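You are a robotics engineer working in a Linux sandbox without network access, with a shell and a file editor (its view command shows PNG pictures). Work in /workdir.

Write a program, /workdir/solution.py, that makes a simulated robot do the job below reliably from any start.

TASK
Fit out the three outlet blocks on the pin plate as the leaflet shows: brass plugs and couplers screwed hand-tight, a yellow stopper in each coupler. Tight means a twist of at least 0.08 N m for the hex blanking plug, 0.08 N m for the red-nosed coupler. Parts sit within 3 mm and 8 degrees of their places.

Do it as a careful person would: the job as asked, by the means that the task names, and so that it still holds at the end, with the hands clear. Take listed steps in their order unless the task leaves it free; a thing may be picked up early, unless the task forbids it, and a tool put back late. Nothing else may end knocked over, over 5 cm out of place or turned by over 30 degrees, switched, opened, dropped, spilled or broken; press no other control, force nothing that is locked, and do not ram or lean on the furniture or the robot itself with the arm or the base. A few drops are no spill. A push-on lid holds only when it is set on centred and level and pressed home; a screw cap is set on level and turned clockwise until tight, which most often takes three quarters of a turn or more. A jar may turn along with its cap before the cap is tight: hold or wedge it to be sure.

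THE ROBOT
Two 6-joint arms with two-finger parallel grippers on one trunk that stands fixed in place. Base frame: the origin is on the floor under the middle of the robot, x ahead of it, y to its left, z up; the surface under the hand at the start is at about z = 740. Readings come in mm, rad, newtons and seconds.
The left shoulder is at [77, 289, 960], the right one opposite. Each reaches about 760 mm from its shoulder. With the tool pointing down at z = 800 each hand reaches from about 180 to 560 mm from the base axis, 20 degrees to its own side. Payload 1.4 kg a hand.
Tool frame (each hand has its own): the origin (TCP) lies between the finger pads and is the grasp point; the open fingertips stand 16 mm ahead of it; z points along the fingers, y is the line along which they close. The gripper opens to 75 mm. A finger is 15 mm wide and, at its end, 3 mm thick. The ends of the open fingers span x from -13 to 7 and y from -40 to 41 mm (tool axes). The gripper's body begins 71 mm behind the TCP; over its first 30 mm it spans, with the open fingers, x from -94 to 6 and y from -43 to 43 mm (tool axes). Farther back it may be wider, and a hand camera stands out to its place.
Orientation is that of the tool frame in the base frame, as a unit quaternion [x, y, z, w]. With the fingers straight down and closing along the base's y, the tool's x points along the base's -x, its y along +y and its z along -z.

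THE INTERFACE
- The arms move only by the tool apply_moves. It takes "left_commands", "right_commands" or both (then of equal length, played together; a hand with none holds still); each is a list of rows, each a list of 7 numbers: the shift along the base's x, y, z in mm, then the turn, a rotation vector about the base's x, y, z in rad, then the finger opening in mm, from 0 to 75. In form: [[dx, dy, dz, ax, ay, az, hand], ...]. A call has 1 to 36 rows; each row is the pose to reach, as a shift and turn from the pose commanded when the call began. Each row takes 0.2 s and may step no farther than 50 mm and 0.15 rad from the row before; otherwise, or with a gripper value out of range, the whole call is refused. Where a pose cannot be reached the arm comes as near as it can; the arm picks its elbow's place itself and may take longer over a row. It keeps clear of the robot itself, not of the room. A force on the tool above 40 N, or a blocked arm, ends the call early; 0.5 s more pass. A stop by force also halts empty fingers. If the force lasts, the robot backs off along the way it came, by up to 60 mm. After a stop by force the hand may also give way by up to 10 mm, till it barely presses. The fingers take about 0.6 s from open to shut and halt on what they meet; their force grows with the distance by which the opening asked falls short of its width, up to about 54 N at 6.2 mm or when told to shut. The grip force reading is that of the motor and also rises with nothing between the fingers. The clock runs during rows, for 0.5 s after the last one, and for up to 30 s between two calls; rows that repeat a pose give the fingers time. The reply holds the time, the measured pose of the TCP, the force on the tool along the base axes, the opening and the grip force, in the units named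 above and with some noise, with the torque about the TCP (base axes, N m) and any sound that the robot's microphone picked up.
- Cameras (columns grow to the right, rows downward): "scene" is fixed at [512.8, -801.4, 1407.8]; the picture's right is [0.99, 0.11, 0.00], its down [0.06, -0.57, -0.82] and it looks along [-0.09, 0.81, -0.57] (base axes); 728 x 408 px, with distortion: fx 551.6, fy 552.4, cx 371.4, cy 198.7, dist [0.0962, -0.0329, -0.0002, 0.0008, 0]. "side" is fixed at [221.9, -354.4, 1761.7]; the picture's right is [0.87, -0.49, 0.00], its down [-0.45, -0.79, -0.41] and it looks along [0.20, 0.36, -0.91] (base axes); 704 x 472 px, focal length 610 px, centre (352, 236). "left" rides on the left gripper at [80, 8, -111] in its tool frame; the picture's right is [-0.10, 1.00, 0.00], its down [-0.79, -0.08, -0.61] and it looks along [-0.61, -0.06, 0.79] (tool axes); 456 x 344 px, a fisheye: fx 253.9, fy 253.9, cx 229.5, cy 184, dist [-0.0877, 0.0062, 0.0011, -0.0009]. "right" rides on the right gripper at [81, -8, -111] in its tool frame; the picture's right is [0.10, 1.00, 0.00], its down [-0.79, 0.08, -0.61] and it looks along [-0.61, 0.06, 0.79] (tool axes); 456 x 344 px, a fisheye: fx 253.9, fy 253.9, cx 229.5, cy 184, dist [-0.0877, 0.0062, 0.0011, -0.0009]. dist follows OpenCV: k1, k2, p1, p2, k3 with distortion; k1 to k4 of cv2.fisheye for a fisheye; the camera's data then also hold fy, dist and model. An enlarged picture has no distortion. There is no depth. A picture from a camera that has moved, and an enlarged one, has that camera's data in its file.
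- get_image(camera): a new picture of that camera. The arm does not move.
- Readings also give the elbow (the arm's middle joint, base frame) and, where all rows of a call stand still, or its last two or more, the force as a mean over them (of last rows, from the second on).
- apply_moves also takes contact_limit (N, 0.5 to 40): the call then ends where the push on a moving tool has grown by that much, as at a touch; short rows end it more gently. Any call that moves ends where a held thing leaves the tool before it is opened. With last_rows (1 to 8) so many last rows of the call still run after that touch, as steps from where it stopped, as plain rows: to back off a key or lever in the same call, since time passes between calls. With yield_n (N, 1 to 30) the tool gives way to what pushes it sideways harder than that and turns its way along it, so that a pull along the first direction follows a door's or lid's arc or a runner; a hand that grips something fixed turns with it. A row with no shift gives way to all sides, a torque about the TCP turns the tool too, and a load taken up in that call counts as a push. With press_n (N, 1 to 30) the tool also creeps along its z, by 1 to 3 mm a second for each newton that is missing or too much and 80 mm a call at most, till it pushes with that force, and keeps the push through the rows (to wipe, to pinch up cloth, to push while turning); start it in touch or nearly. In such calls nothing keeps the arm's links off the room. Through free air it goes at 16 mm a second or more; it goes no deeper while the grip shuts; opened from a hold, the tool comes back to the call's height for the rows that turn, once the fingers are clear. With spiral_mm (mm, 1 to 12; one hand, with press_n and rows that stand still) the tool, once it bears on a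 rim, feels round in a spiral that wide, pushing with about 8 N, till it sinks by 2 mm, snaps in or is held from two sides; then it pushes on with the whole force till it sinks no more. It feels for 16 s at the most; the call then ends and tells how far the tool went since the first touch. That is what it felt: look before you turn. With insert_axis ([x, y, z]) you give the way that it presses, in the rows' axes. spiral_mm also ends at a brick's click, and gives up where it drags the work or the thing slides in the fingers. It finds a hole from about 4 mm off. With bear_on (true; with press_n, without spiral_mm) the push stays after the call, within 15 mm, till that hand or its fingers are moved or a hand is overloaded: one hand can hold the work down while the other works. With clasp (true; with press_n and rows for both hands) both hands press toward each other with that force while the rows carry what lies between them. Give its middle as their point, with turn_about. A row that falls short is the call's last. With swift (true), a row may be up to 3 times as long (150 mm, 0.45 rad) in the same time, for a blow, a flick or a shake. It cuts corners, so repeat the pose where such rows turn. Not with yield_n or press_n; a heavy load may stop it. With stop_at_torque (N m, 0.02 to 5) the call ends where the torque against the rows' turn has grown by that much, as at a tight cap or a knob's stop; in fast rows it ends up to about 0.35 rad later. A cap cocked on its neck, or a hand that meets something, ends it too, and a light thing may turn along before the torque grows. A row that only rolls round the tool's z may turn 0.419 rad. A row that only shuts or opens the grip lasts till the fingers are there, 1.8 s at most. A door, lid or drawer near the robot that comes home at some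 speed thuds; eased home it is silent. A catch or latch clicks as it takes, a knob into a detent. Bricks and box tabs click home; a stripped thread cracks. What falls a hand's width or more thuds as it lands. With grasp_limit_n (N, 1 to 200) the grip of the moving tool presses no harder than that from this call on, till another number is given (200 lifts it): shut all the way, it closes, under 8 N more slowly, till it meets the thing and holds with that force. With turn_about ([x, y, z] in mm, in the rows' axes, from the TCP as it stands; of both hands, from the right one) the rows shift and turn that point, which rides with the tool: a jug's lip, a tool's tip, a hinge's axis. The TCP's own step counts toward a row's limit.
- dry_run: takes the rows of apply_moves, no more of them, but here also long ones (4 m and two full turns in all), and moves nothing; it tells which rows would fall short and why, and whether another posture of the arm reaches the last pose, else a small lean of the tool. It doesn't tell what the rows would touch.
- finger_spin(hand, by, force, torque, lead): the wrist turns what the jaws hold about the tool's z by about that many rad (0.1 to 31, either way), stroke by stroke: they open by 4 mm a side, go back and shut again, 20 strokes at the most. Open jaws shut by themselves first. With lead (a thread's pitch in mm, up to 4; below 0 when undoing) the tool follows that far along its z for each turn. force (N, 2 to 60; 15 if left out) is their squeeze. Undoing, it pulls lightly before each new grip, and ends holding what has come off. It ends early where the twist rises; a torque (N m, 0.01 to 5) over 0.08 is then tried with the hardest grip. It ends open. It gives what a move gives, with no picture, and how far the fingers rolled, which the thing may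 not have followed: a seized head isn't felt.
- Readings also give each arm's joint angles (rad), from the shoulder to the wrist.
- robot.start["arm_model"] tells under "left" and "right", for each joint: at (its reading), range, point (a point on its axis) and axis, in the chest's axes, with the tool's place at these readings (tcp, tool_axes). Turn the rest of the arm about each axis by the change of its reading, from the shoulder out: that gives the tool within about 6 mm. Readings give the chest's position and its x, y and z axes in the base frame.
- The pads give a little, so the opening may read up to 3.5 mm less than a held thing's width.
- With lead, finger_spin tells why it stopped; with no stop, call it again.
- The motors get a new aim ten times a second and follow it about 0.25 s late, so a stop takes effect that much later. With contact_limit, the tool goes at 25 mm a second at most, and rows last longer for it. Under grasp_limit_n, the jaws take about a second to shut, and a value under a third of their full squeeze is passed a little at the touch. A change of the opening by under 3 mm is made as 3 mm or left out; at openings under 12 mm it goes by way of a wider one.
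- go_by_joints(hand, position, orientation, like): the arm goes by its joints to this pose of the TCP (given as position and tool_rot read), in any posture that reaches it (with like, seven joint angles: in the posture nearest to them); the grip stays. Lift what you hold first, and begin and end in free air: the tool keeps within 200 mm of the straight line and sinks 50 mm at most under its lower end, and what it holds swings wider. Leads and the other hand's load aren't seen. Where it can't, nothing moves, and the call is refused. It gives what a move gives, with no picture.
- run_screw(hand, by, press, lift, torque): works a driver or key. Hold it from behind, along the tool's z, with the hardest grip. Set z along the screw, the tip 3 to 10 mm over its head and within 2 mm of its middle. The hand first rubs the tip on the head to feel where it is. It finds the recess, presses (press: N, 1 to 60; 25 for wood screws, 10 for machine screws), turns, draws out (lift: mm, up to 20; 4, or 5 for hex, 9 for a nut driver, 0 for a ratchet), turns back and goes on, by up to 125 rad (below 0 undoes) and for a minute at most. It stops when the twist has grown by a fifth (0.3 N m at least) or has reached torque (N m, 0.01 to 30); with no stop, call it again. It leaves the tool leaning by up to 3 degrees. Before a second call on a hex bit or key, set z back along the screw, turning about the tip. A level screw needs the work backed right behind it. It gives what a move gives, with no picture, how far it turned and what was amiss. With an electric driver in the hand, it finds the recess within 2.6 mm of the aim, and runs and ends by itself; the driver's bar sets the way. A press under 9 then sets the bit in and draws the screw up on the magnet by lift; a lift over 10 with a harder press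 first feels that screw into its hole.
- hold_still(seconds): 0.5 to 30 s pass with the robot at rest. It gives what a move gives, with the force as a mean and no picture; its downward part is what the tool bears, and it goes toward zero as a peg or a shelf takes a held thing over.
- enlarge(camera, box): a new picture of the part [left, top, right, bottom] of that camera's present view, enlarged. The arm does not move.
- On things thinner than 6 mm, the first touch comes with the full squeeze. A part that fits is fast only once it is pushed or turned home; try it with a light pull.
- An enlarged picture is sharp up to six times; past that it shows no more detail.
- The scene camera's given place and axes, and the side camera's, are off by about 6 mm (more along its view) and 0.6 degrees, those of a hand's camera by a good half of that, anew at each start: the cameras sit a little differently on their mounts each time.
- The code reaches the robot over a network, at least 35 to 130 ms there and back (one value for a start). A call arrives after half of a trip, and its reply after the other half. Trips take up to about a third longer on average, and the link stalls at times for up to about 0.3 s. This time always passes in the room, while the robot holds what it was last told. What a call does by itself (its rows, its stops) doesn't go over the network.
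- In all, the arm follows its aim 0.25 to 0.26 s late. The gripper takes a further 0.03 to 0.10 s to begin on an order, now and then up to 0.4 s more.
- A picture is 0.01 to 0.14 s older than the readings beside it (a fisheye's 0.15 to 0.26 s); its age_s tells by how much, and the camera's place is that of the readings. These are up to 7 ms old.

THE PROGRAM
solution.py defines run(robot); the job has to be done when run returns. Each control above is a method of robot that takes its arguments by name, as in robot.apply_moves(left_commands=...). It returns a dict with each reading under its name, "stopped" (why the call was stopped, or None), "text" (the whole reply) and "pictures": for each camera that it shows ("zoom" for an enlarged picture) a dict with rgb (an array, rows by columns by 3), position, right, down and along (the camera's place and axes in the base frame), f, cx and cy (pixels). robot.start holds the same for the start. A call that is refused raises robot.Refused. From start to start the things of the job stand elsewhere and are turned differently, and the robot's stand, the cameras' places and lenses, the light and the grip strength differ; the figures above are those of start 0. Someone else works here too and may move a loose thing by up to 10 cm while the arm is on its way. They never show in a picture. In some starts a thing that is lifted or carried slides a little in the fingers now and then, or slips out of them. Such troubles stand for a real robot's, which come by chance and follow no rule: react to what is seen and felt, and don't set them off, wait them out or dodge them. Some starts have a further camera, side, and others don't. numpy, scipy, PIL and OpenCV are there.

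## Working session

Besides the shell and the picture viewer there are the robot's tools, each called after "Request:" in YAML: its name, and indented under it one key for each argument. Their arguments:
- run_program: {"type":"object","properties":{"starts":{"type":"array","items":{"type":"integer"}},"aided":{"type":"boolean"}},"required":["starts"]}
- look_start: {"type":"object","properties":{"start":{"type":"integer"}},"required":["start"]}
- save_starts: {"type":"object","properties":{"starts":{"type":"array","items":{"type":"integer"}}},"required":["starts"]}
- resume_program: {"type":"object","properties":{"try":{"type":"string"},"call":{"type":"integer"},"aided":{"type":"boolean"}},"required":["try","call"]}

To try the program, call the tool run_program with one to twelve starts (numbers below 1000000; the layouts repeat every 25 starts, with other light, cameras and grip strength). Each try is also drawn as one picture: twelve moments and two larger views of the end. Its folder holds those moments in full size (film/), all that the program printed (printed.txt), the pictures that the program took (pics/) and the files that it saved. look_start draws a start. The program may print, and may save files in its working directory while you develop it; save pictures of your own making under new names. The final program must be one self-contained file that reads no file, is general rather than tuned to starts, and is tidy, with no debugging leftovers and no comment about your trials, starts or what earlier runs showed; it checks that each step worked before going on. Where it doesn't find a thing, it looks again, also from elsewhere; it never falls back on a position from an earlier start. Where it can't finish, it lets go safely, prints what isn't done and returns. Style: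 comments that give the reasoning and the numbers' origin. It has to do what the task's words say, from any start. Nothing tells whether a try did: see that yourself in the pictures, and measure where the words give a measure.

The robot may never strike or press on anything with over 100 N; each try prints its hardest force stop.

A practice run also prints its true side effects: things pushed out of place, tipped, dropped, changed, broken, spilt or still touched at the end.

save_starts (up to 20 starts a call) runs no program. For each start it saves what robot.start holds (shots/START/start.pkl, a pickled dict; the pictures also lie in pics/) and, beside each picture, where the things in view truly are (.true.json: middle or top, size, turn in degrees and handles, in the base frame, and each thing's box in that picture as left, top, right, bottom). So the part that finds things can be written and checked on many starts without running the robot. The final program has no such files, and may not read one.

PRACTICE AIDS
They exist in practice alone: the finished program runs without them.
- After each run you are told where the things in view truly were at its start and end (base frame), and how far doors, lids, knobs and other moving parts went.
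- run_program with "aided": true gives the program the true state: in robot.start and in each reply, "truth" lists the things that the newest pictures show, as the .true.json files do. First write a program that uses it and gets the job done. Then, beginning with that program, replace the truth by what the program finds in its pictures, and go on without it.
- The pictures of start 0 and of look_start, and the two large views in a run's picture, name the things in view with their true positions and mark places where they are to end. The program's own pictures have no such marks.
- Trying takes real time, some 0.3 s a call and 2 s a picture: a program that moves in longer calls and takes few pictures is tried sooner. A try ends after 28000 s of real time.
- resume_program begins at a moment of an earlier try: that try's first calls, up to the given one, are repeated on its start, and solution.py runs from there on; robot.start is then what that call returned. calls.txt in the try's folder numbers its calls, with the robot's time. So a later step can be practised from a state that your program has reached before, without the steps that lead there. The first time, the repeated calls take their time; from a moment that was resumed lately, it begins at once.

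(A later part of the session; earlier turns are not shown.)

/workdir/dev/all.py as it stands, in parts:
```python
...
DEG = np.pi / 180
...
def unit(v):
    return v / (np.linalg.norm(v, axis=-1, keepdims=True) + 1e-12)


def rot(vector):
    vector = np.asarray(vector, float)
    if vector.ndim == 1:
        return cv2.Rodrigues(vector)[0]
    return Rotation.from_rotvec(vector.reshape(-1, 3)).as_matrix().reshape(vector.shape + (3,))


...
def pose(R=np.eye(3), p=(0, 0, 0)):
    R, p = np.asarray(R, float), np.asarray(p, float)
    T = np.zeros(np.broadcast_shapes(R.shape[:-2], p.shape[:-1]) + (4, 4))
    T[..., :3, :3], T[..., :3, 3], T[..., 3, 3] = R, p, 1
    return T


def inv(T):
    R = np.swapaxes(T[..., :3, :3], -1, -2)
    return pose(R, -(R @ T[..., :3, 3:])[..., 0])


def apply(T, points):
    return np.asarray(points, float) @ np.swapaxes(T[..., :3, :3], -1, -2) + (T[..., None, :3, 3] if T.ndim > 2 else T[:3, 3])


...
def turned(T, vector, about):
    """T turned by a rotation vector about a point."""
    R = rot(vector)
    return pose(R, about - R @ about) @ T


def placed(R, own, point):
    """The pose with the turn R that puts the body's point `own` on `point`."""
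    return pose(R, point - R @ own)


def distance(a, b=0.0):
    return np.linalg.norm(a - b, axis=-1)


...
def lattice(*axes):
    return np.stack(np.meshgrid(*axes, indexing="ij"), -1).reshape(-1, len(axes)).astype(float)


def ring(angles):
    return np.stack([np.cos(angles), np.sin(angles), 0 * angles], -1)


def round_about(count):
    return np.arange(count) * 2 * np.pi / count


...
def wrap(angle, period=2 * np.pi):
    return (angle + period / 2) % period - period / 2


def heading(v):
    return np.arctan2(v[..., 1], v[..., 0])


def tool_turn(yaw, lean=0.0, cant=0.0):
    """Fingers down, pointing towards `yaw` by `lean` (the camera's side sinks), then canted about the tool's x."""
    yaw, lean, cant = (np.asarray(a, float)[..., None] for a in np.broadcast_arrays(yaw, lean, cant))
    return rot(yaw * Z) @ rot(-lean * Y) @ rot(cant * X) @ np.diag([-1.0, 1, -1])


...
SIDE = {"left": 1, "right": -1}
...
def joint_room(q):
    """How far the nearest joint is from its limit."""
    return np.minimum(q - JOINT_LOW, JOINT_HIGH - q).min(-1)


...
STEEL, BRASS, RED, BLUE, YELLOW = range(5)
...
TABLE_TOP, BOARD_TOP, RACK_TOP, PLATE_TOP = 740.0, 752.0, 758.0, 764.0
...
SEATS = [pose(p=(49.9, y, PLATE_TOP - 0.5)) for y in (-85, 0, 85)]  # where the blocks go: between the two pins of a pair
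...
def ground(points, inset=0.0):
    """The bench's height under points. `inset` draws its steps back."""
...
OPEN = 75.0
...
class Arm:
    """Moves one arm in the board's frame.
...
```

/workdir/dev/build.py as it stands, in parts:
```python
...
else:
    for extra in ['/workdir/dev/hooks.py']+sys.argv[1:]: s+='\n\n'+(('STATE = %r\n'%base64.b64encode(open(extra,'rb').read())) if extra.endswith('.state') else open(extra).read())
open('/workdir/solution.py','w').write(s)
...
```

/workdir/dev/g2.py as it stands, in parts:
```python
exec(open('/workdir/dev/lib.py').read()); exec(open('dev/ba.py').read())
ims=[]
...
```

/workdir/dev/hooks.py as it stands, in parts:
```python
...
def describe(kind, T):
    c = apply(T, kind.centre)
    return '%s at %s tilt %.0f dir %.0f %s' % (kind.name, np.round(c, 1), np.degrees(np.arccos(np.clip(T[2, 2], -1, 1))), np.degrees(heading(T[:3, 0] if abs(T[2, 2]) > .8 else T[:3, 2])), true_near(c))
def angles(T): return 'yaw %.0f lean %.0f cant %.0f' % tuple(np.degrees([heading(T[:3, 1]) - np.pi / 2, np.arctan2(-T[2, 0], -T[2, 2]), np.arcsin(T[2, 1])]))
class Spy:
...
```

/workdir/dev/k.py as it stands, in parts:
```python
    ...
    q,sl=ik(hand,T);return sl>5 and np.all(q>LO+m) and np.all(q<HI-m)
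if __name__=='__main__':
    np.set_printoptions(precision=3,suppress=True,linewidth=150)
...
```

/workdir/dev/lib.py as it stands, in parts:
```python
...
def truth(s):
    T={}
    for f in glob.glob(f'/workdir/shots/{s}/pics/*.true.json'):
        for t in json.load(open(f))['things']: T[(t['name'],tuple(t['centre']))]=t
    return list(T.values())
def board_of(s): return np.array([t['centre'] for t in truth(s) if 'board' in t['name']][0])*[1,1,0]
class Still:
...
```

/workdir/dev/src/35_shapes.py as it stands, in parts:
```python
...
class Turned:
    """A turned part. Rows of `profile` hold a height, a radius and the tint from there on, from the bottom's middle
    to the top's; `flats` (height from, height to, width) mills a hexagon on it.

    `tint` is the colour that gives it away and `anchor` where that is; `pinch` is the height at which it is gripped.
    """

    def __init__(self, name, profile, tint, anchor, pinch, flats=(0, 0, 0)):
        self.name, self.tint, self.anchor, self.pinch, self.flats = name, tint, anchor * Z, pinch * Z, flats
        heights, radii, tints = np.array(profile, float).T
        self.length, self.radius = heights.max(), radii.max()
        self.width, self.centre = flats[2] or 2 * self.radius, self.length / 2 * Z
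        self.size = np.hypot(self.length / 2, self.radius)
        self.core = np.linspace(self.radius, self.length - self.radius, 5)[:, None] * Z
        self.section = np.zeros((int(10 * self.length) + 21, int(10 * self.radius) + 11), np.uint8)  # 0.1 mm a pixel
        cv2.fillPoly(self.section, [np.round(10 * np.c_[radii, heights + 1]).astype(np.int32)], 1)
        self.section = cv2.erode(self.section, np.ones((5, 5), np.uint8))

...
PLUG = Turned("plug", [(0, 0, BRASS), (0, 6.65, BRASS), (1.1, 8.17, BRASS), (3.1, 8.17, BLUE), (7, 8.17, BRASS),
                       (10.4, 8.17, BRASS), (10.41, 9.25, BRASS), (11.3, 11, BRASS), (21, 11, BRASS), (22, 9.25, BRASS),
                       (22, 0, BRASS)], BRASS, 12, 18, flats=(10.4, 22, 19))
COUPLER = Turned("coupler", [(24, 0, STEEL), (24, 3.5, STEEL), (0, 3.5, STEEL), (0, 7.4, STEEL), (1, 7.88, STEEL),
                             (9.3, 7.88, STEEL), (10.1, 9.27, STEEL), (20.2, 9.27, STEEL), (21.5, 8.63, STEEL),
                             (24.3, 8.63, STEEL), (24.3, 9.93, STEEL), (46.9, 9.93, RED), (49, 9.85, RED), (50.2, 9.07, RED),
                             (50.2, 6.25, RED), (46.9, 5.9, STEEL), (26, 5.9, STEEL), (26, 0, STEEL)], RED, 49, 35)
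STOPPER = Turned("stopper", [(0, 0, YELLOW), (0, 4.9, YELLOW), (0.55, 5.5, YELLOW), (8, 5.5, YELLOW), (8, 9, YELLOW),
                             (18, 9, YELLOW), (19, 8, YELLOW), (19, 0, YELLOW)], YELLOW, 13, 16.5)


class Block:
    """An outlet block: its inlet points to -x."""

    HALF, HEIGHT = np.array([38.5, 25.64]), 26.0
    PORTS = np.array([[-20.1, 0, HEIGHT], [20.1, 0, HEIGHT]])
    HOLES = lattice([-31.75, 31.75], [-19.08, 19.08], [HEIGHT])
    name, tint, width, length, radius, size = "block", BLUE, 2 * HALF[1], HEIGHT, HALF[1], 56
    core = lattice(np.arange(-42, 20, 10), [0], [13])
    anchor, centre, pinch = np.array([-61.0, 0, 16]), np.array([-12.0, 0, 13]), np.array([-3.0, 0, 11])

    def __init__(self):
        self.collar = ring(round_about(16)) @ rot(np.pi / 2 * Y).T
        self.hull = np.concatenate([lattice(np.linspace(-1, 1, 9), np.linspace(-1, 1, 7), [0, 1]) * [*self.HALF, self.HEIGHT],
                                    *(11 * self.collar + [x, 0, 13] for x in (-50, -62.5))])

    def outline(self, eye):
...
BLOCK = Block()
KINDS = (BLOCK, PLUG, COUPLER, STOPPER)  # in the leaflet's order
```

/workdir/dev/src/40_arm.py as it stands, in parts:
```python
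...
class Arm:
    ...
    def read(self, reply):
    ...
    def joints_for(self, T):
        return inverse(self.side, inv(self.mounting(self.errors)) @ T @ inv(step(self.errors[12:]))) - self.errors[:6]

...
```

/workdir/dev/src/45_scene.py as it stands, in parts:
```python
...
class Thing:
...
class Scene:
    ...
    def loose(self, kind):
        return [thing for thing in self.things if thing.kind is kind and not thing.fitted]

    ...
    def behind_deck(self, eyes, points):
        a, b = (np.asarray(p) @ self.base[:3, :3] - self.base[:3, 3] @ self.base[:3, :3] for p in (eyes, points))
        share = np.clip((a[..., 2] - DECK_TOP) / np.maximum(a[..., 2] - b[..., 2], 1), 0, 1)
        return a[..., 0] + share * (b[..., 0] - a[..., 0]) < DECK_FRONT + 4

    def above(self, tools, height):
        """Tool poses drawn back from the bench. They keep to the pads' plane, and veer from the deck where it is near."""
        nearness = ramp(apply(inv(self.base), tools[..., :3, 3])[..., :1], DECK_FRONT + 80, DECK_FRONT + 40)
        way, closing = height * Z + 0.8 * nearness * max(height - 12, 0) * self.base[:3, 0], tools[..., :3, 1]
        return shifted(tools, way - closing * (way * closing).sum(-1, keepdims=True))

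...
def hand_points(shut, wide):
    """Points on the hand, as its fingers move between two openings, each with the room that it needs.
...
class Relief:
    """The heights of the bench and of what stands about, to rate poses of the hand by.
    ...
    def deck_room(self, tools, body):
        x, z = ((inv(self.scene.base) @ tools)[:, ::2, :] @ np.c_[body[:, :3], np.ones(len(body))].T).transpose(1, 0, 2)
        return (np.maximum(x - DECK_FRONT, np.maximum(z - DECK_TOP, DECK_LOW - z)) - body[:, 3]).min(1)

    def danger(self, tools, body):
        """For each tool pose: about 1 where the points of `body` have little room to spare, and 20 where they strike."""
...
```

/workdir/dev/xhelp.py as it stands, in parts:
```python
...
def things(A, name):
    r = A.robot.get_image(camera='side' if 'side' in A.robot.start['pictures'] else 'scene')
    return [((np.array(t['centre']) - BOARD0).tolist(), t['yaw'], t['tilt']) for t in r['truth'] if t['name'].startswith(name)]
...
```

```bash
cd /workdir && python3 - <<'EOF'
def sub(path, a, b):
    s=open(path).read(); assert s.count(a)==1,(path,a,s.count(a)); open(path,'w').write(s.replace(a,b))
p='dev/src/35_shapes.py'
sub(p,'''    `tint` is the colour that gives it away and `anchor` where that is; `pinch` is the height at which it is gripped.
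    """

    def __init__(self, name, profile, tint, anchor, pinch, flats=(0, 0, 0)):
        self.name, self.tint, self.anchor, self.pinch, self.flats = name, tint, anchor * Z, pinch * Z, flats
''','''    `tint` is the colour that gives it away, `anchor` the height of that, and `sure` the likeness (see `likeness`) that
    tells it from other things. It is gripped at the height `pinch` with `squeeze` N and weighs `weight` N. Let go at a
    tilt of up to `steady`, about half of that at which it tips over, it settles.
    """

    def __init__(self, name, profile, tint, anchor, sure, pinch, squeeze, weight, steady, flats=(0, 0, 0)):
        self.name, self.tint, self.anchor, self.sure, self.flats = name, tint, anchor * Z, sure, flats
        self.pinch, self.squeeze, self.weight, self.steady = pinch * Z, squeeze, weight, steady
''')
sub(p,'''(22, 0, BRASS)], BRASS, 12, 18, flats=(10.4, 22, 19))''','''(22, 0, BRASS)], flats=(10.4, 22, 19),
              tint=BRASS, anchor=12, sure=0.2, pinch=18, squeeze=25, weight=0.4, steady=15 * DEG)''')
sub(p,'''(26, 0, STEEL)], RED, 49, 35)''','''(26, 0, STEEL)],
                 tint=RED, anchor=49, sure=0.22, pinch=35, squeeze=60, weight=0.6, steady=4 * DEG)''')
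sub(p,'''(19, 0, YELLOW)], YELLOW, 13, 16.5)''','''(19, 0, YELLOW)],
                 tint=YELLOW, anchor=13, sure=0.35, pinch=16.5, squeeze=20, weight=0.0, steady=10 * DEG)''')
sub(p,'''    core = lattice''','''    sure, squeeze, weight, steady = 0.45, 60, 2.6, 3 * DEG
    core = lattice''')
EOF
cat > dev/src/50_planning.py <<'EOF'


# ---------------------------------------------------------------- planning
# The hand cannot stand a lying part up in its port in one go, and not every port is in reach of the arm that can
# pick it. So a thing may be put down and gripped anew. Costs are on the scale of `Relief.danger`.

HOVER = 70  # the height from which a place is looked at and approached
HOPELESS = 25
STROKE = 8  # of the 24 spins: two flats of a hexagon
SPINS = pose(rot(round_about(24)[:, None] * Z))


class Slot:
    """Where a thing belongs: its pose there is `home`, and on its way down it first touches `depth` higher."""

    # The thread is 7.5 mm long, the stopper's stem 8; the pins stand 9 mm above the seat.
    PLACES = {BLOCK: (0 * Z, 9), PLUG: (BLOCK.PORTS[0] - 7.5 * Z, 7.5), COUPLER: (BLOCK.PORTS[1] - 7.5 * Z, 7.5),
              STOPPER: (BLOCK.PORTS[1] + (COUPLER.length - 7.5 - 8) * Z, 8)}

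    def __init__(self, kind, seat):
        place, self.depth = self.PLACES[kind]
        self.kind, self.seat, self.home = kind, seat, seat @ pose(p=place)
        self.mouth = self.home[:3, 3] + self.depth * Z
        self.threaded = kind in (PLUG, COUPLER)
        self.bearers = {BLOCK: (), STOPPER: (BLOCK, COUPLER)}.get(kind, (BLOCK,))
        self.thing = None

    def __str__(self):
        return f"the {self.kind.name} of the {('right', 'middle', 'left')[1 + int(np.sign(self.seat[1, 3]))]} outlet"

    def stack(self, scene):
        """The fitted things on which this one is to sit."""
        return [thing for thing in scene.things
                if thing.fitted and thing.kind in self.bearers and abs(thing.pose[1, 3] - self.seat[1, 3]) < BLOCK.radius]


def grips(kind):
    """The poses in the tool's frame in which a thing can be held: by its sides at any lean, or by its ends."""
    leaning = tool_turn(0, round_about(72)).transpose(0, 2, 1)
    if kind is BLOCK:
        leaning = leaning[leaning[:, 2, 2] < -0.4]
        return placed(np.r_[leaning, leaning @ rot(np.pi * Z)], kind.pinch, PINCH)
    return np.r_[placed(leaning @ rot(np.pi / 2 * Z), kind.pinch, PINCH),
                 placed(rot(np.outer([-1, 1], np.pi / 2 * X)), kind.centre, PINCH)]


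def grip_width(kind, held):
    return np.where(np.abs(held[..., 1, 2]) > 0.7, kind.length, kind.width)


def grip_opening(kind, held):
    """9 mm to spare on each side is twice what the hand misses its place by."""
    return np.minimum(grip_width(kind, held) + 18, OPEN)


def squared(kind, T):
    """A resting thing's pose without the noise in its tilt; for a lying part, rolled so that its y axis is level."""
    axis = T[:3, 2]
    if abs(axis[2]) > 0.99:
        return turned(T, np.cross(axis, np.sign(axis[2]) * Z), apply(T, kind.centre))
    if kind is BLOCK or abs(axis[2]) > 0.8:
        return T
    level = unit(np.cross(Z, axis))
    return pose(np.c_[np.cross(level, axis), level, axis], T[:3, 3])


def grounded(kind, R, spot):
    """The pose in which a thing with the turn R touches the bench, its centre over a spot."""
    return placed(R, kind.centre, spot - ((kind.hull - kind.centre) @ R[2]).min() * Z)


def rate(arm, relief, kind, poses, helds):
    """The costs and the tool's poses for holding a thing at each of `poses` in each of the ways `helds`."""
    tools = poses[..., None, :, :] @ inv(helds)
    costs = np.full(tools.shape[:-2], np.inf)
    for width in np.unique(grip_width(kind, helds)):
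        alike = grip_width(kind, helds) == width
        open_to = np.nonzero(alike & (tools[..., 2, 2] < -0.4) & (np.abs(tools[..., 2, 1]) < 0.6))
        low = tools[open_to]
        high = relief.scene.above(low, HOVER)
        room = np.minimum(joint_room(arm.joints_for(low)), joint_room(arm.joints_for(high)))
        open_to, low, high, room = tuple(i[room > 0] for i in open_to), low[room > 0], high[room > 0], room[room > 0]
        body = hand_points(width, grip_opening(kind, helds[alike][0]))
        deck = np.minimum(relief.deck_room(relief.scene.above(low, HOVER / 3), body),
                          relief.deck_room(high, hand_points(width, OPEN)))
        unseen = relief.scene.behind_deck((high @ arm.mount)[:, :3, 3], low[:, :3, 3] - 10 * relief.scene.base[:3, 0])
        # Besides danger: joints near their limits, a strong lean, and above all a cant, with one finger low.
        costs[open_to] = (relief.danger(low, body) + 12 * np.exp(-deck / 3) + 6 * unseen + 4.5 * np.exp(-room / 0.06)
                          + 0.4 * low[:, 2, 0] ** 2 + 10 * low[:, 2, 1] ** 2 + 0.5 * (width != kind.width))
    return costs, tools


class Plan:
    """The cheapest ways into a slot, by either arm and over any rests on the bench."""

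    REGRIP = 2.5

    def __init__(self, scene, arms, slot):
        self.scene, self.slot, self.kind = scene, slot, slot.kind
        self.grips, self.spins = grips(self.kind), SPINS[:1] if self.kind is BLOCK else SPINS
        self.relief, self.slot_relief = Relief(scene), Relief(scene, underfoot=slot.stack(scene))
        postures = self.kind.postures(12)
        self.rests = np.array([grounded(self.kind, R, spot) for spot in self.spots() for R in postures[:1] + postures[-12:]])
        axes = self.grips[:, :3, 2]
        tilts = np.arccos(np.clip(axes @ axes.T, -1, 1))
        if self.kind is BLOCK:
            tilts = np.where(np.eye(len(axes)), 0, np.inf)
        tilting = np.where(tilts < 1.05 * self.kind.steady, (tilts / self.kind.steady) ** 2, np.inf)

        # Value iteration: `to_go` is what is left to pay for a thing at each rest, `in_hand` for one in each grip.
        taking = {arm: rate(arm, self.relief, self.kind, self.rests[:, None] @ self.spins, self.grips)[0].min(1) for arm in arms}
        leaving = {arm: (taking[arm][:, None] + tilting).min(2) + self.REGRIP for arm in arms}
        fitting = {arm: self.rate_fitting(arm, self.grips)[0].min(0) for arm in arms}
        self.to_go = np.full(len(self.rests), np.inf)
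        for _ in range(5):
            self.in_hand = {arm: np.minimum(fitting[arm], (leaving[arm] + self.to_go[:, None]).min(0)) for arm in arms}
            self.to_go = np.min([(taking[arm] + self.in_hand[arm]).min(1) for arm in arms], 0)

    def spots(self):
        """Level places on the board and the rack, well away from other things and from each other."""
        places = lattice(np.arange(-126, 127, 14), np.arange(-300, 301, 14), [0])
        places[:, 2] = ground(places)
        under = places[:, None] + np.outer([0.5, 1], (self.kind.size + 6) * ring(round_about(12))).reshape(-1, 3)
        room = self.relief.room(places)
        good = (ground(under, -4) == places[:, 2:]).all(1) & (room >= min(self.kind.size + 20, 70)) & (places[:, 2] < PLATE_TOP)
        spots = []
        for place in places[good][np.argsort(distance(places[good, :2]) - 3 * room[good])]:
            if all(distance(place, spot) > 55 for spot in spots):
                spots.append(place)
        return spots

    def rate_fitting(self, arm, helds):
        costs, tools = rate(arm, self.slot_relief, self.kind, self.slot.home @ self.spins, helds)
        # At a lean of about 0.3 rad the camera sees both the part's foot and the place it goes to.
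        costs += ((np.arcsin(-tools[..., 2, 0]) - 0.3) / 0.35) ** 4
        if self.slot.threaded:
            costs = np.max([np.roll(costs, turn, 0) for turn in range(STROKE + 1)], 0)
        return costs, tools

    def pick(self, thing, arms, near=None):
        """The cost, the arm, the tool's pose and the grip for taking a thing; if possible with the tool turned as `near`."""
        T, relief = squared(self.kind, thing.pose), Relief(self.scene, without=[thing])
        if self.kind is BLOCK:
            # Pads that meet it askew roll it level with themselves.
            rolls = np.arange(-3, 4) * 10 * DEG
            poses, askew = np.array([turned(T, roll * T[:3, 0], apply(T, BLOCK.pinch)) for roll in rolls]), (rolls / 0.2) ** 2
        else:
            poses, askew = T @ SPINS, (wrap(round_about(24), np.pi / 3) / 0.5) ** 2 * (self.kind is PLUG and abs(T[2, 2]) > 0.8)
        options = []
        for arm in arms:
            costs, tools = rate(arm, relief, self.kind, poses, self.grips)
            costs += askew[:, None] + self.in_hand[arm]
            change = 0 if near is None else np.minimum(distance(tools[..., :3, :3], near[:3, :3]).sum(-1) / 3, 1)
            best = np.unravel_index((costs + change).argmin(), costs.shape)
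            options.append((costs[best], arm, tools[best], self.grips[best[1]]))
        return min(options, key=lambda option: option[0])

    def release(self, arm, may_fit=True):
        """For the thing that an arm holds: the cost, the tool's pose at letting go, and whether that is in the slot."""
        tilts = np.linspace(-1, 1, 5)
        helds = np.array([turned(arm.held, tilt * self.kind.steady * Y, PINCH) for tilt in tilts])
        costs, tools = rate(arm, self.relief, self.kind, self.rests[:, None] @ self.spins, helds)
        costs += tilts ** 2 + self.REGRIP + np.minimum(self.to_go, HOPELESS)[:, None, None]
        best = np.unravel_index(costs.argmin(), costs.shape)
        centre = apply(self.rests[best[0]], self.kind.centre)
        rest = grounded(self.kind, (tools[best] @ arm.held)[:3, :3], np.r_[centre[:2], ground(centre)])
        fit_costs, fit_tools = self.rate_fitting(arm, arm.held[None])
        if may_fit and fit_costs.min() < costs[best]:
            return fit_costs.min(), fit_tools[fit_costs.argmin(), 0], True
        return costs[best], rest @ inv(arm.held), False
EOF
cat > dev/p1.py <<'EOF'
exec(open('/workdir/dev/lib.py').read()); import os,time; os.chdir('/tmp'); exec(open('/workdir/dev/hooks.py').read())
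K={'twin':BLOCK,'hex ':PLUG,'red-':COUPLER,'yell':STOPPER}
def world(s):
    B=board_of(s); robot=Still(s); arms=[Arm(robot,h) for h in SIDE]; S=Scene(); S.base=pose(p=-B)
    for A in arms: A.foot=S.base
    for t in truth(s):
        c=np.array(t['centre'])-B; k=K.get(t['name'][:4])
        if k: S.things.append(Thing(k,placed(rot((t['yaw']+YAW0[k])*DEG*Z)@rot(t['tilt']*DEG*TILT[k]),k.centre,c),.5))
        elif 'leaflet' in t['name']:
            S.leaflet=pose(rot((t['yaw']+90)*DEG*Z),c*[1,1,0]+[0,0,740])@pose(p=(-96.5,0,0)); S.leaflet_half=230
    return S,arms
YAW0={BLOCK:0,PLUG:0,COUPLER:0,STOPPER:0}; TILT={BLOCK:X,PLUG:Y,COUPLER:Y,STOPPER:Y}
def simulate(s,verbose=True):
    S,arms=world(s); out=[]
    if s==16:
        for t in S.loose(BLOCK):
            if t.pose[2,2]<.99 and t.pose[0,2]>0: t.pose=turned(t.pose,-38*DEG*t.pose[:3,0],t.centre)
    for kind in KINDS:
        for seat in SEATS[::-1]:
            slot=Slot(kind,seat); steps=[]
            if not S.loose(kind): out.append(kind.name+' missing'); continue
            t0=time.time(); plan=Plan(S,arms,slot); dt=time.time()-t0
            for n in range(5):
                (c,A,tool,held),th=min(((plan.pick(t,arms),t) for t in S.loose(kind)),key=lambda o:o[0][0])
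                if n==0: c0=c; start=describe(kind,th.pose)
                if c>HOPELESS: steps.append('HOPELESS'); S.things.remove(th); S.things.append(Thing(kind,slot.home,1)); S.things[-1].fitted=True; break
                A.held=held; S.things.remove(th); c2,tool2,fit=plan.release(A)
                steps.append('%s[%s]->%s[%s]'%(A.hand[0],angles(tool).replace('yaw ','').replace('lean ','').replace(' cant -0','').replace(' cant 0',''),'SLOT' if fit else np.round((tool2@held)[:2,3]).astype(int),angles(tool2).replace('yaw ','').replace('lean ','').replace(' cant -0','').replace(' cant 0','')))
                S.things.append(Thing(kind,tool2@held,1))
                if fit: S.things[-1].fitted=True; break
            if verbose: print('  %.1fs'%dt,len(plan.rests)//13,'%.1f'%c0,start,' '.join(steps))
            out.append('%s%.0f/%d'%(kind.name[0],c0,len(steps)))
            if c0>12 and not verbose: print('     ','%.1f'%c0,start,' '.join(steps))
    print(s,board_of(s)[:2],' '.join(out),flush=True)
if __name__=='__main__':
    for s in sys.argv[2:]: simulate(int(s),sys.argv[1]=='v')
EOF
python3 dev/p1.py v 0 10
```

```text
  0.1s 3 0.3 block at [-128.  181.  765.] tilt 0 dir 33  l[33 5]->SLOT[0 5]
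  0.2s 6 0.5 block at [ 73. 287. 765.] tilt 0 dir 0  l[0 5]->SLOT[0 5]
  0.1s 6 0.5 block at [ 73. 200. 765.] tilt 0 dir 0  l[0 15]->SLOT[0 15]
  1.8s 20 nan plug at [149. -42. 763.] tilt 0 dir 80  l[-10 -0]->[-84  -3][-90 -15] l[63 -0]->[-84  -3][-90 -15] l[-180 -0]->[-84  -3][-90 -15] l[-90 -15]->[-84  -3][-90 -15] l[-90 -15]->[-84  -3][-90 -15]
  1.8s 21 nan plug at [-84.   -6.  764.3] tilt 15 dir 0  l[-90 -15]->[-84  81][-90 -15] l[-90 -15]->[-84  81][-90 -15] l[-90 -15]->[-84  81][-90 -15] l[-90 -15]->[-84  81][-90 -15] l[-90 -15]->[-84  81][-90 -15]
  1.8s 20 nan plug at [-84.   78.  764.3] tilt 15 dir 0  l[-90 -15]->[-84 -17][-90 -15] l[-90 -15]->[-84 -17][-90 -15] l[-90 -15]->[-84 -17][-90 -15] l[-90 -15]->[-84 -17][-90 -15] l[-90 -15]->[-84 -17][-90 -15]
  1.6s 17 nan coupler at [ 156. -204.  760.] tilt 118 dir 86  l[-184 -180 cant -62]->[-84  66][-90 -4] l[-180 -0]->[-84  66][-90 -4] l[79 -180 cant -89]->[-84  66][-90 -4] l[-90 -0]->[-84  66][-90 -4] l[-90 -0]->[-84  66][-90 -4]
  1.4s 17 nan coupler at [-84.   64.  777.6] tilt 4 dir 0  l[-90 -0]->[-112 -102][-90 -4] l[-90 -0]->[-112 -102][-90 -4] l[-90 -0]->[-112 -102][-90 -4] l[-90 -0]->[-112 -102][-90 -4] l[-90 -0]->[-112 -102][-90 -4]
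  1.3s 17 nan coupler at [-112.  -104.   777.6] tilt 4 dir 0  l[-90 -0]->[-84  66][-90 -4] l[-90 -0]->[-84  66][-90 -4] l[-90 -0]->[-84  66][-90 -4] l[-90 -0]->[-84  66][-90 -4] l[-90 -0]->[-84  66][-90 -4]
  2.6s 31 nan stopper at [-170. -225.  749.] tilt 0 dir -95  l[-185 -0]->[ -84 -116][-90 -10] l[-180 -0]->[ -84 -116][-90 -10] l[-180 -0]->[ -84 -116][-90 -10] l[-90 -10]->[ -84 -116][-90 -10] l[-90 -10]->[ -84 -116][-90 -10]
  2.7s 31 nan stopper at [ -84.  -118.   762.2] tilt 10 dir 0  l[-90 -10]->[-42  38][-90 -10] l[-90 -10]->[-42  38][-90 -10] l[-90 -10]->[-42  38][-90 -10] l[-90 -10]->[-42  38][-90 -10] l[-90 -10]->[-42  38][-90 -10]
  2.9s 33 nan stopper at [-42.   36.  762.2] tilt 10 dir 0  l[-90 -10]->[ -84 -116][-90 -10] l[-90 -10]->[ -84 -116][-90 -10] l[-90 -10]->[ -84 -116][-90 -10] l[-90 -10]->[ -84 -116][-90 -10] l[-90 -10]->[ -84 -116][-90 -10]
0 [395.  35.] b0/1 b0/1 b1/1 pnan/5 pnan/5 pnan/5 cnan/5 cnan/5 cnan/5 snan/5 snan/5 snan/5
  0.1s 3 0.3 block at [ 73. 200. 765.] tilt 0 dir 0  l[0 10]->SLOT[0 10]
  0.1s 4 0.3 block at [ 73. 287. 765.] tilt 0 dir 0  l[0 10]->SLOT[0 10]
  0.1s 7 1.6 block at [-127.  160.  765.] tilt 0 dir 116  l[-244 10]->SLOT[0 10]
  1.8s 24 nan plug at [ 168. -191.  751.] tilt 0 dir -127  l[-217 -0]->[-84  -3][-90 -15] l[-7 -0]->[-84  -3][-90 -15] l[-103 -180]->[-84  -3][-90 -15] l[-90 -15]->[-84  -3][-90 -15] l[-90 -15]->[-84  -3][-90 -15]
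  1.8s 23 nan plug at [-84.   -6.  764.3] tilt 15 dir 0  l[-90 -15]->[-84  81][-90 -15] l[-90 -15]->[-84  81][-90 -15] l[-90 -15]->[-84  81][-90 -15] l[-90 -15]->[-84  81][-90 -15] l[-90 -15]->[-84  81][-90 -15]
  1.7s 22 nan plug at [-84.   78.  764.3] tilt 15 dir 0  l[-90 -15]->[-112   -3][-90 -15] l[-90 -15]->[-112   -3][-90 -15] l[-90 -15]->[-112   -3][-90 -15] l[-90 -15]->[-112   -3][-90 -15] l[-90 -15]->[-112   -3][-90 -15]
  1.5s 19 nan coupler at [185. -98. 749.] tilt 89 dir 170  l[80 -0 cant -89]->[-84  80][-90 -4] l[-246 -0 cant -89]->[-84  80][-90 -4] l[-44 -0 cant -89]->[-84  80][-90 -4] l[-90 -0]->[-84  80][-90 -4] l[-90 -0]->[-84  80][-90 -4]
  1.2s 18 nan coupler at [-84.   78.  777.6] tilt 4 dir 0  l[-90 -0]->[-56 -32][-90 -4] l[-90 -0]->[-56 -32][-90 -4] l[-90 -0]->[-56 -32][-90 -4] l[-90 -0]->[-56 -32][-90 -4] l[-90 -0]->[-56 -32][-90 -4]
  1.3s 18 nan coupler at [-56.  -34.  777.6] tilt 4 dir 0  l[-90 -0]->[-84  80][-90 -4] l[-90 -0]->[-84  80][-90 -4] l[-90 -0]->[-84  80][-90 -4] l[-90 -0]->[-84  80][-90 -4] l[-90 -0]->[-84  80][-90 -4]
  2.4s 32 nan stopper at [-111. -133.  761.] tilt 0 dir -55  l[-145 -0]->[-56 -32][-90 -10] l[-220 -0]->[-56 -32][-90 -10] l[-180 -0]->[-56 -32][-90 -10] l[-90 -10]->[-56 -32][-90 -10] l[-90 -10]->[-56 -32][-90 -10]
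  2.5s 33 nan stopper at [-56.  -34.  762.2] tilt 10 dir 0  l[-90 -10]->[ -84 -116][-90 -10] l[-90 -10]->[ -84 -116][-90 -10] l[-90 -10]->[ -84 -116][-90 -10] l[-90 -10]->[ -84 -116][-90 -10] l[-90 -10]->[ -84 -116][-90 -10]
  2.3s 31 nan stopper at [ -84.  -118.   762.2] tilt 10 dir 0  l[-90 -10]->[-56 -32][-90 -10] l[-90 -10]->[-56 -32][-90 -10] l[-90 -10]->[-56 -32][-90 -10] l[-90 -10]->[-56 -32][-90 -10] l[-90 -10]->[-56 -32][-90 -10]
10 [445. 135.] b0/1 b0/1 b2/1 pnan/5 pnan/5 pnan/5 cnan/5 cnan/5 cnan/5 snan/5 snan/5 snan/5/workdir/dev/all.py:1277: RuntimeWarning: invalid value encountered in arcsin
  costs += ((np.arcsin(-tools[..., 2, 0]) - 0.3) / 0.35) ** 4
```

```bash
cd /workdir && sed -i 's/costs += ((np.arcsin(-tools\[..., 2, 0\]) - 0.3) \/ 0.35) \*\* 4/costs += ((np.arctan2(-tools[..., 2, 0], -tools[..., 2, 2]) - 0.3) \/ 0.35) ** 4/' dev/src/50_planning.py && grep -n "0.35) \*\* 4" dev/src/50_planning.py && python3 dev/p1.py v 0 10
```

```text
135:        costs += ((np.arctan2(-tools[..., 2, 0], -tools[..., 2, 2]) - 0.3) / 0.35) ** 4
  0.1s 3 0.3 block at [-128.  181.  765.] tilt 0 dir 33  l[33 5]->SLOT[0 5]
  0.1s 6 0.5 block at [ 73. 287. 765.] tilt 0 dir 0  l[0 5]->SLOT[0 5]
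  0.1s 6 0.5 block at [ 73. 200. 765.] tilt 0 dir 0  l[0 15]->SLOT[0 15]
  1.7s 20 0.6 plug at [149. -42. 763.] tilt 0 dir 80  l[-10 30]->SLOT[15 30]
  1.6s 20 0.2 plug at [   0. -285.  763.] tilt 0 dir -90  r[0 15]->SLOT[-255 15]
  1.7s 21 0.4 plug at [ 137. -146.  763.] tilt 0 dir 153  r[-57 15]->SLOT[-255 15]
  1.7s 19 3.1 coupler at [  85. -230.  777.] tilt 0 dir -90  r[-255 -0]->[-84 -62][-45 -0] l[-90 30]->SLOT[60 30]
  1.6s 19 7.2 coupler at [ 132. -286.  762.] tilt 91 dir -11  r[-11 4]->[  14 -219][-90 5] r[-90 -30]->[  0 190][15 60] l[-15 10]->SLOT[15 10]
  1.6s 20 12.8 coupler at [ 156. -204.  760.] tilt 118 dir 86  r[-94 -2]->[  27 -266][-60 -30] r[-60 45]->[  14 -244][-90 -45] r[15 10]->SLOT[75 10]
  2.4s 30 1.0 stopper at [ -85. -230.  761.] tilt 0 dir -90  l[-75 25]->SLOT[-30 25]
  2.4s 32 0.9 stopper at [ -85. -285.  761.] tilt 0 dir -90  r[90 20]->SLOT[45 20]
  2.4s 32 1.5 stopper at [-170. -225.  749.] tilt 0 dir -95  r[10 -0]->SLOT[-75 -0]
0 [395.  35.] b0/1 b0/1 b1/1 p1/1 p0/1 p0/1 c3/2 c7/3 c13/3 s1/1 s1/1 s1/1
  0.1s 3 0.3 block at [ 73. 200. 765.] tilt 0 dir 0  l[0 10]->SLOT[0 10]
  0.1s 4 0.3 block at [ 73. 287. 765.] tilt 0 dir 0  l[0 10]->SLOT[0 10]
  0.1s 7 1.6 block at [-127.  160.  765.] tilt 0 dir 116  l[-244 10]->SLOT[0 10]
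  1.6s 24 1.5 plug at [ 123. -152.  763.] tilt 0 dir 83  l[-22 30]->SLOT[30 30]
  1.7s 24 2.9 plug at [ 168. -191.  751.] tilt 0 dir -127  r[23 35]->[-84  -6][60 35] l[0 10]->SLOT[30 10]
  1.7s 24 16.3 plug at [-190. -277.  751.] tilt 180 dir -13  r[77 -15]->[ -93 -197][-30 60] r[-30 -30]->[ -31 -174][0 60] l[0 10]->SLOT[30 25]
  1.3s 20 7.8 coupler at [ 182. -275.  749.] tilt 89 dir 46  r[46 36]->[ -27 -222][-60 35] r[-60 -25]->[ -42 -188][0 65] l[-45 15]->SLOT[60 15]
  1.5s 20 21.2 coupler at [186. -47. 749.] tilt 89 dir -156  l[24 19 cant -15]->[-43 252][-60 20] l[-240 -25]->[ -42 -188][-15 65] l[-45 20]->SLOT[60 20]
  1.3s 20 31.4 coupler at [185. -98. 749.] tilt 89 dir 170  HOPELESS
  2.3s 32 0.4 stopper at [-111. -133.  761.] tilt 0 dir -55  l[-100 10]->SLOT[-15 10]
  2.3s 34 0.5 stopper at [-81. -93. 761.] tilt 0 dir -130  l[-10 15]->SLOT[-15 15]
  2.1s 32 0.8 stopper at [ -85. -285.  761.] tilt 0 dir -90  l[-60 20]->SLOT[-30 20]
10 [445. 135.] b0/1 b0/1 b2/1 p2/1 p3/2 p16/3 c8/3 c21/3 c31/1 s0/1 s0/1 s1/1
```

```bash
cd /workdir && python3 - <<'EOF'
s=open('dev/hooks.py').read()
s=s.replace("[heading(T[:3, 1]) - np.pi / 2,","[wrap(heading(T[:3, 1]) - np.pi / 2),").replace("np.arcsin(T[2, 1])])","np.arcsin(np.clip(T[2, 1], -1, 1))])")
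open('dev/hooks.py','w').write(s)
EOF
cat > dev/p2.py <<'EOF'
__name__='x'; exec(open('/workdir/dev/p1.py').read())
S=Scene(); S.base=pose(p=(-900,0,0)); R=Relief(S); spot=np.array([-60,100,752.])
L=np.arange(-60,75,5)
print('      ',L)
for kind in (COUPLER,PLUG,STOPPER):
    for name,Rm in (('up',np.eye(3)),('lie',rot(np.pi/2*Y)),('head',rot(np.pi*Y))):
        T=grounded(kind,Rm,spot); tools=placed(tool_turn(np.pi/2,L*DEG),PINCH,apply(T,kind.pinch))
        body=hand_points(kind.width,kind.width+18); P=apply(tools,body[:,:3]); h=P[...,2]-752
        i=(h-body[:,3]).argmin(1)
        print(kind.name,name,'pinch z',round(apply(T,kind.pinch)[2]-752,1),'true gap',h[np.arange(len(L)),i].round().astype(int))
        print('     danger',np.minimum(R.danger(tools,body),99).round(1))
EOF
python3 dev/p2.py
```

```text
       [-60 -55 -50 -45 -40 -35 -30 -25 -20 -15 -10  -5   0   5  10  15  20  25  30  35  40  45  50  55  60  65  70]
coupler up pinch z 35.0 true gap [-15  -6   4  14  24  27  28  28  28  29  29  29  30  29  29  29  28  28  28  27  27  27  27  28  14  -1 -15]
     danger [99.  99.   2.3  0.   0.   0.   0.   0.   0.   0.   0.   0.   0.   0.   0.   0.   0.   0.   0.   0.   0.   0.   0.   0.   0.  99.  99. ]
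coupler lie pinch z 9.9 true gap [-40 -31 -21 -11  -1   2   3   3   3   4   4   4   5   4   4   3   3   3   2   2   2   2   2   3 -11 -26 -40]
     danger [99.  99.  99.  99.  82.4  0.3  0.3  0.2  0.2  0.1  0.1  0.1  0.1  0.1  0.1  0.2  0.2  0.2  0.3  0.3  0.4  0.4  0.4  9.5 99.  99.  99. ]
coupler head pinch z 15.2 true gap [-35 -25 -16  -6   4   8   8   8   8   9   9  10  10  10   9   9   8   8   8   7   7   7   7   9  -6 -21 -35]
     danger [99.  99.  99.  99.   2.5  0.   0.   0.   0.   0.   0.   0.   0.   0.   0.   0.   0.   0.   0.   0.   0.   0.   0.   0.3 99.  99.  99. ]
plug up pinch z 18.0 true gap [-32 -23 -13  -3   7  10  11  11  11  12  12  12  13  12  12  12  11  11  11  10  10  10  10  11  -3 -18 -32]
     danger [99.  99.  99.  99.   0.4  0.   0.   0.   0.   0.   0.   0.   0.   0.   0.   0.   0.   0.   0.   0.   0.   0.   0.   0.  99.  99.  99. ]
plug lie pinch z 9.5 true gap [-40 -31 -21 -12  -2   2   2   2   3   3   4   4   4   4   3   3   3   2   2   2   2   2   1   3 -12 -26 -41]
     danger [99.  99.  99.  99.  99.   0.4  0.4  0.3  0.2  0.2  0.1  0.1  0.1  0.1  0.2  0.2  0.3  0.3  0.4  0.5  0.5  0.6  0.6 12.6 99.  99.  99. ]
plug head pinch z 4.0 true gap [-46 -37 -27 -17  -7  -4  -3  -3  -3  -2  -2  -2  -1  -2  -2  -2  -3  -3  -3  -4  -4  -4  -4  -3 -17 -32 -46]
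     danger [99.  99.  99.  99.  99.  15.9 13.8 11.6  9.4  7.3  5.6  4.1  2.9  4.2  5.8  7.7 10.1 12.6 15.3 17.8 19.9 21.5 22.2 99.  99.  99.  99. ]
stopper up pinch z 16.5 true gap [-33 -24 -14  -5   5   9   9   9  10  10  11  11  12  11  10  10  10   9   9   9   9   9   8  10  -5 -19 -34]
     danger [99.  99.  99.  99.   1.   0.   0.   0.   0.   0.   0.   0.   0.   0.   0.   0.   0.   0.   0.   0.   0.   0.   0.   0.1 99.  99.  99. ]
stopper lie pinch z 9.0 true gap [-41 -32 -22 -12  -2   1   2   2   2   3   3   3   4   3   3   3   2   2   2   1   1   1   1   2 -12 -27 -41]
     danger [99.  99.  99.  99.  99.   0.6  0.5  0.4  0.3  0.3  0.2  0.1  0.1  0.2  0.2  0.3  0.4  0.5  0.5  0.6  0.7  0.8  0.8 17.6 99.  99.  99. ]
stopper head pinch z 2.5 true gap [-47 -38 -28 -19  -9  -5  -5  -5  -4  -4  -3  -3  -2  -3  -4  -4  -4  -5  -5  -5  -5  -5  -6  -4 -19 -33 -48]
     danger [99.  99.  99.  99.  99.  43.1 37.5 31.5 25.5 20.  15.1 11.1  7.9 11.3 15.7 21.  27.3 34.3 41.5 48.3 54.2 58.3 60.3 99.  99.  99.  99. ]
```

```bash
cd /workdir && python3 - <<'EOF'
def sub(path, a, b):
    s=open(path).read(); assert s.count(a)==1,(path,a,s.count(a)); open(path,'w').write(s.replace(a,b))
sub('dev/src/50_planning.py','''    return np.r_[placed(leaning @ rot(np.pi / 2 * Z), kind.pinch, PINCH),
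''','''    # Fingers that come from its underside take it 5 mm sooner, for a part on its head has its grip right on the bench.
    sooner = np.outer(2.5 * (1 + leaning[:, 2, 2]), Z)
    return np.r_[placed(leaning @ rot(np.pi / 2 * Z), kind.pinch, PINCH) @ pose(p=sooner),
''')
sub('dev/src/35_shapes.py','pinch=35,','pinch=36,')
EOF
(python3 dev/p1.py q $(seq 0 12) > /tmp/pa.txt 2>&1 &  python3 dev/p1.py q $(seq 13 24) > /tmp/pb.txt 2>&1; wait); cat /tmp/pa.txt /tmp/pb.txt
```

```text
0 [395.  35.] b0/1 b0/1 b1/1 p1/1 p0/1 p0/1 c3/2 c7/3 c9/3 s1/1 s1/1 s1/1
      13.8 coupler at [ 135. -277.  761.] tilt 89 dir 157  r[-23 4]->[   1 -222][120 5] r[-60 -25]->[ -42 -188][90 65] l[-45 10]->SLOT[45 10]
1 [395. 135.] b0/1 b0/1 b0/1 p0/1 p0/1 p1/1 c4/2 c8/3 c14/3 s0/1 s0/1 s1/1
2 [395.  85.] b0/1 b0/1 b3/2 p0/1 p1/1 p5/2 c1/1 c7/3 c10/3 s0/1 s0/1 s1/1
      16.0 coupler at [ 178. -203.  749.] tilt 89 dir -128  r[52 14]->[  42 -163][90 15] r[-90 -25]->[  42 -244][60 65] r[45 30]->SLOT[60 30]
3 [395. -65.] b0/1 b1/1 b3/2 p0/1 p0/1 p0/1 c7/3 c10/3 c16/3 s1/1 s1/1 s1/1
      18.5 coupler at [ 162. -323.  758.] tilt 111 dir 110  r[110 -11]->[-125  140][60 10] l[60 -25]->[ -70 -188][-45 65] r[-45 25]->SLOT[75 25]
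      285.1 coupler at [ 163. -127.  757.] tilt 110 dir 107  HOPELESS
4 [445. -65.] b0/1 b2/1 b3/2 p1/1 p0/1 p0/1 c6/2 c19/3 c285/1 s1/1 s1/1 s2/1
      17.4 coupler at [ 173. -237.  750.] tilt 91 dir -151  r[29 26]->[ -55 -180][120 25] r[-60 -25]->[ -42 -202][75 65] l[-45 25]->SLOT[30 25]
5 [445. 135.] b0/1 b0/1 b0/1 p0/1 p9/3 p10/2 c8/3 c8/3 c17/3 s0/1 s1/1 s1/1
      18.0 coupler at [137. -39. 762.] tilt 91 dir -155  l[25 36]->[-113  220][120 -51] l[-60 35]->SLOT[30 35]
6 [445.  85.] b0/1 b0/1 b1/1 p3/1 p4/2 p3/1 c7/3 c8/3 c18/2 s0/1 s1/1 s1/1
      18.8 plug at [ 192. -181.  751.] tilt 180 dir -72  r[3 30]->[ -28 -241][-90 -45] r[90 -10]->[-64 -72][120 5] r[120 -30]->[  28 -244][45 60] r[45 10]->SLOT[105 10]
7 [395. -15.] b0/1 b1/1 b1/1 p0/1 p0/1 p19/4 c3/2 c9/2 c9/3 s0/1 s1/1 s0/1
8 [345.  85.] b0/1 b0/1 b3/2 p0/1 p0/1 p0/1 c4/2 c7/3 c7/3 s0/1 s0/1 s1/1
      20.4 coupler at [182. -70. 750.] tilt 90 dir 38  r[38 45]->[-125  140][60 45] l[60 -25]->[ -42 -188][-30 65] r[60 25]->SLOT[90 25]
9 [445.  35.] b0/1 b0/1 b0/1 p3/1 p1/1 p1/1 c5/2 c5/2 c20/3 s1/1 s1/1 s1/1
      21.4 coupler at [186. -47. 749.] tilt 89 dir -156  l[24 19 cant -15]->[-43 252][-60 20] l[120 -25]->[ -42 -188][-15 65] l[-45 15]->SLOT[45 15]
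      31.2 coupler at [185. -98. 749.] tilt 89 dir 170  HOPELESS
10 [445. 135.] b0/1 b0/1 b2/1 p2/1 p3/2 p8/3 c8/3 c21/3 c31/1 s0/1 s0/1 s1/1
      16.5 coupler at [ 180. -160.  750.] tilt 91 dir -66  r[24 45 cant 1]->[  14 -219][0 -0] r[-90 -25]->[  14 -244][60 65] r[60 35]->SLOT[90 35]
11 [445.  85.] b0/1 b0/1 b1/1 p1/1 p2/1 p1/1 c7/3 c8/3 c16/3 s0/1 s1/1 s1/1
12 [395. -65.] b0/1 b1/1 b3/2 p0/1 p1/1 p5/1 c4/2 c9/3 c11/3 s1/1 s0/1 s0/1
      22.8 coupler at [ 177. -153.  749.] tilt 89 dir -123  r[57 24]->[  70 -219][90 25] r[-90 -25]->[  70 -244][60 65] r[15 15]->SLOT[90 15]
13 [395.  85.] b0/1 b0/1 b0/1 p0/1 p8/3 p6/1 c4/2 c6/2 c23/3 s0/1 s0/1 s1/1
14 [445.  85.] b0/1 b0/1 b1/1 p1/1 p3/2 p2/1 c3/1 c8/3 c7/2 s0/1 s1/1 s1/1
      164.8 coupler at [175. -39. 750.] tilt 91 dir 140  HOPELESS
15 [395.  35.] b0/1 b0/1 b2/1 p1/1 p0/1 p1/1 c7/3 c9/2 c165/1 s0/1 s1/1 s1/1
      6477.8 block at [-155.  167.  764.] tilt 19 dir 104  HOPELESS
16 [345. -15.] b0/1 b0/1 b6478/1 p0/1 p0/1 p8/3 c1/1 c7/3 c7/3 s0/1 s0/1 s4/2
17 [395. -65.] b0/1 b0/1 b3/2 p0/1 p1/1 p2/1 c7/3 c8/3 c11/3 s1/1 s1/1 s8/3
      26.6 coupler at [ 160. -286.  758.] tilt 113 dir 79  HOPELESS
      87.3 coupler at [185. -69. 750.] tilt 91 dir -56  HOPELESS
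18 [445.  85.] b0/1 b0/1 b3/2 p0/1 p3/2 p7/3 c12/3 c27/1 c87/1 s0/1 s2/1 s5/2
      82.1 coupler at [-163. -296.  757.] tilt 107 dir -53  HOPELESS
19 [345.  35.] b0/1 b0/1 b0/1 p1/1 p0/1 p1/1 c9/3 c10/3 c82/1 s0/1 s1/1 s0/1
20 [345.  35.] b0/1 b0/1 b3/2 p1/1 p0/1 p0/1 c4/2 c7/3 c7/3 s0/1 s1/1 s0/1
21 [395. -65.] b0/1 b1/1 b3/2 p0/1 p0/1 p2/1 c5/2 c5/2 c7/3 s1/1 s1/1 s1/1
22 [345.  35.] b0/1 b0/1 b6/1 p1/1 p1/1 p8/3 c6/3 c7/3 c9/3 s0/1 s1/1 s0/1
23 [395.  85.] b0/1 b0/1 b0/1 p1/1 p1/1 p0/1 c7/3 c8/3 c9/3 s0/1 s1/1 s1/1
      55.1 coupler at [-165. -238.  749.] tilt 89 dir 1  HOPELESS
24 [345. -15.] b0/1 b0/1 b3/2 p0/1 p0/1 p0/1 c1/1 c7/3 c55/1 s0/1 s0/1 s0/1
```

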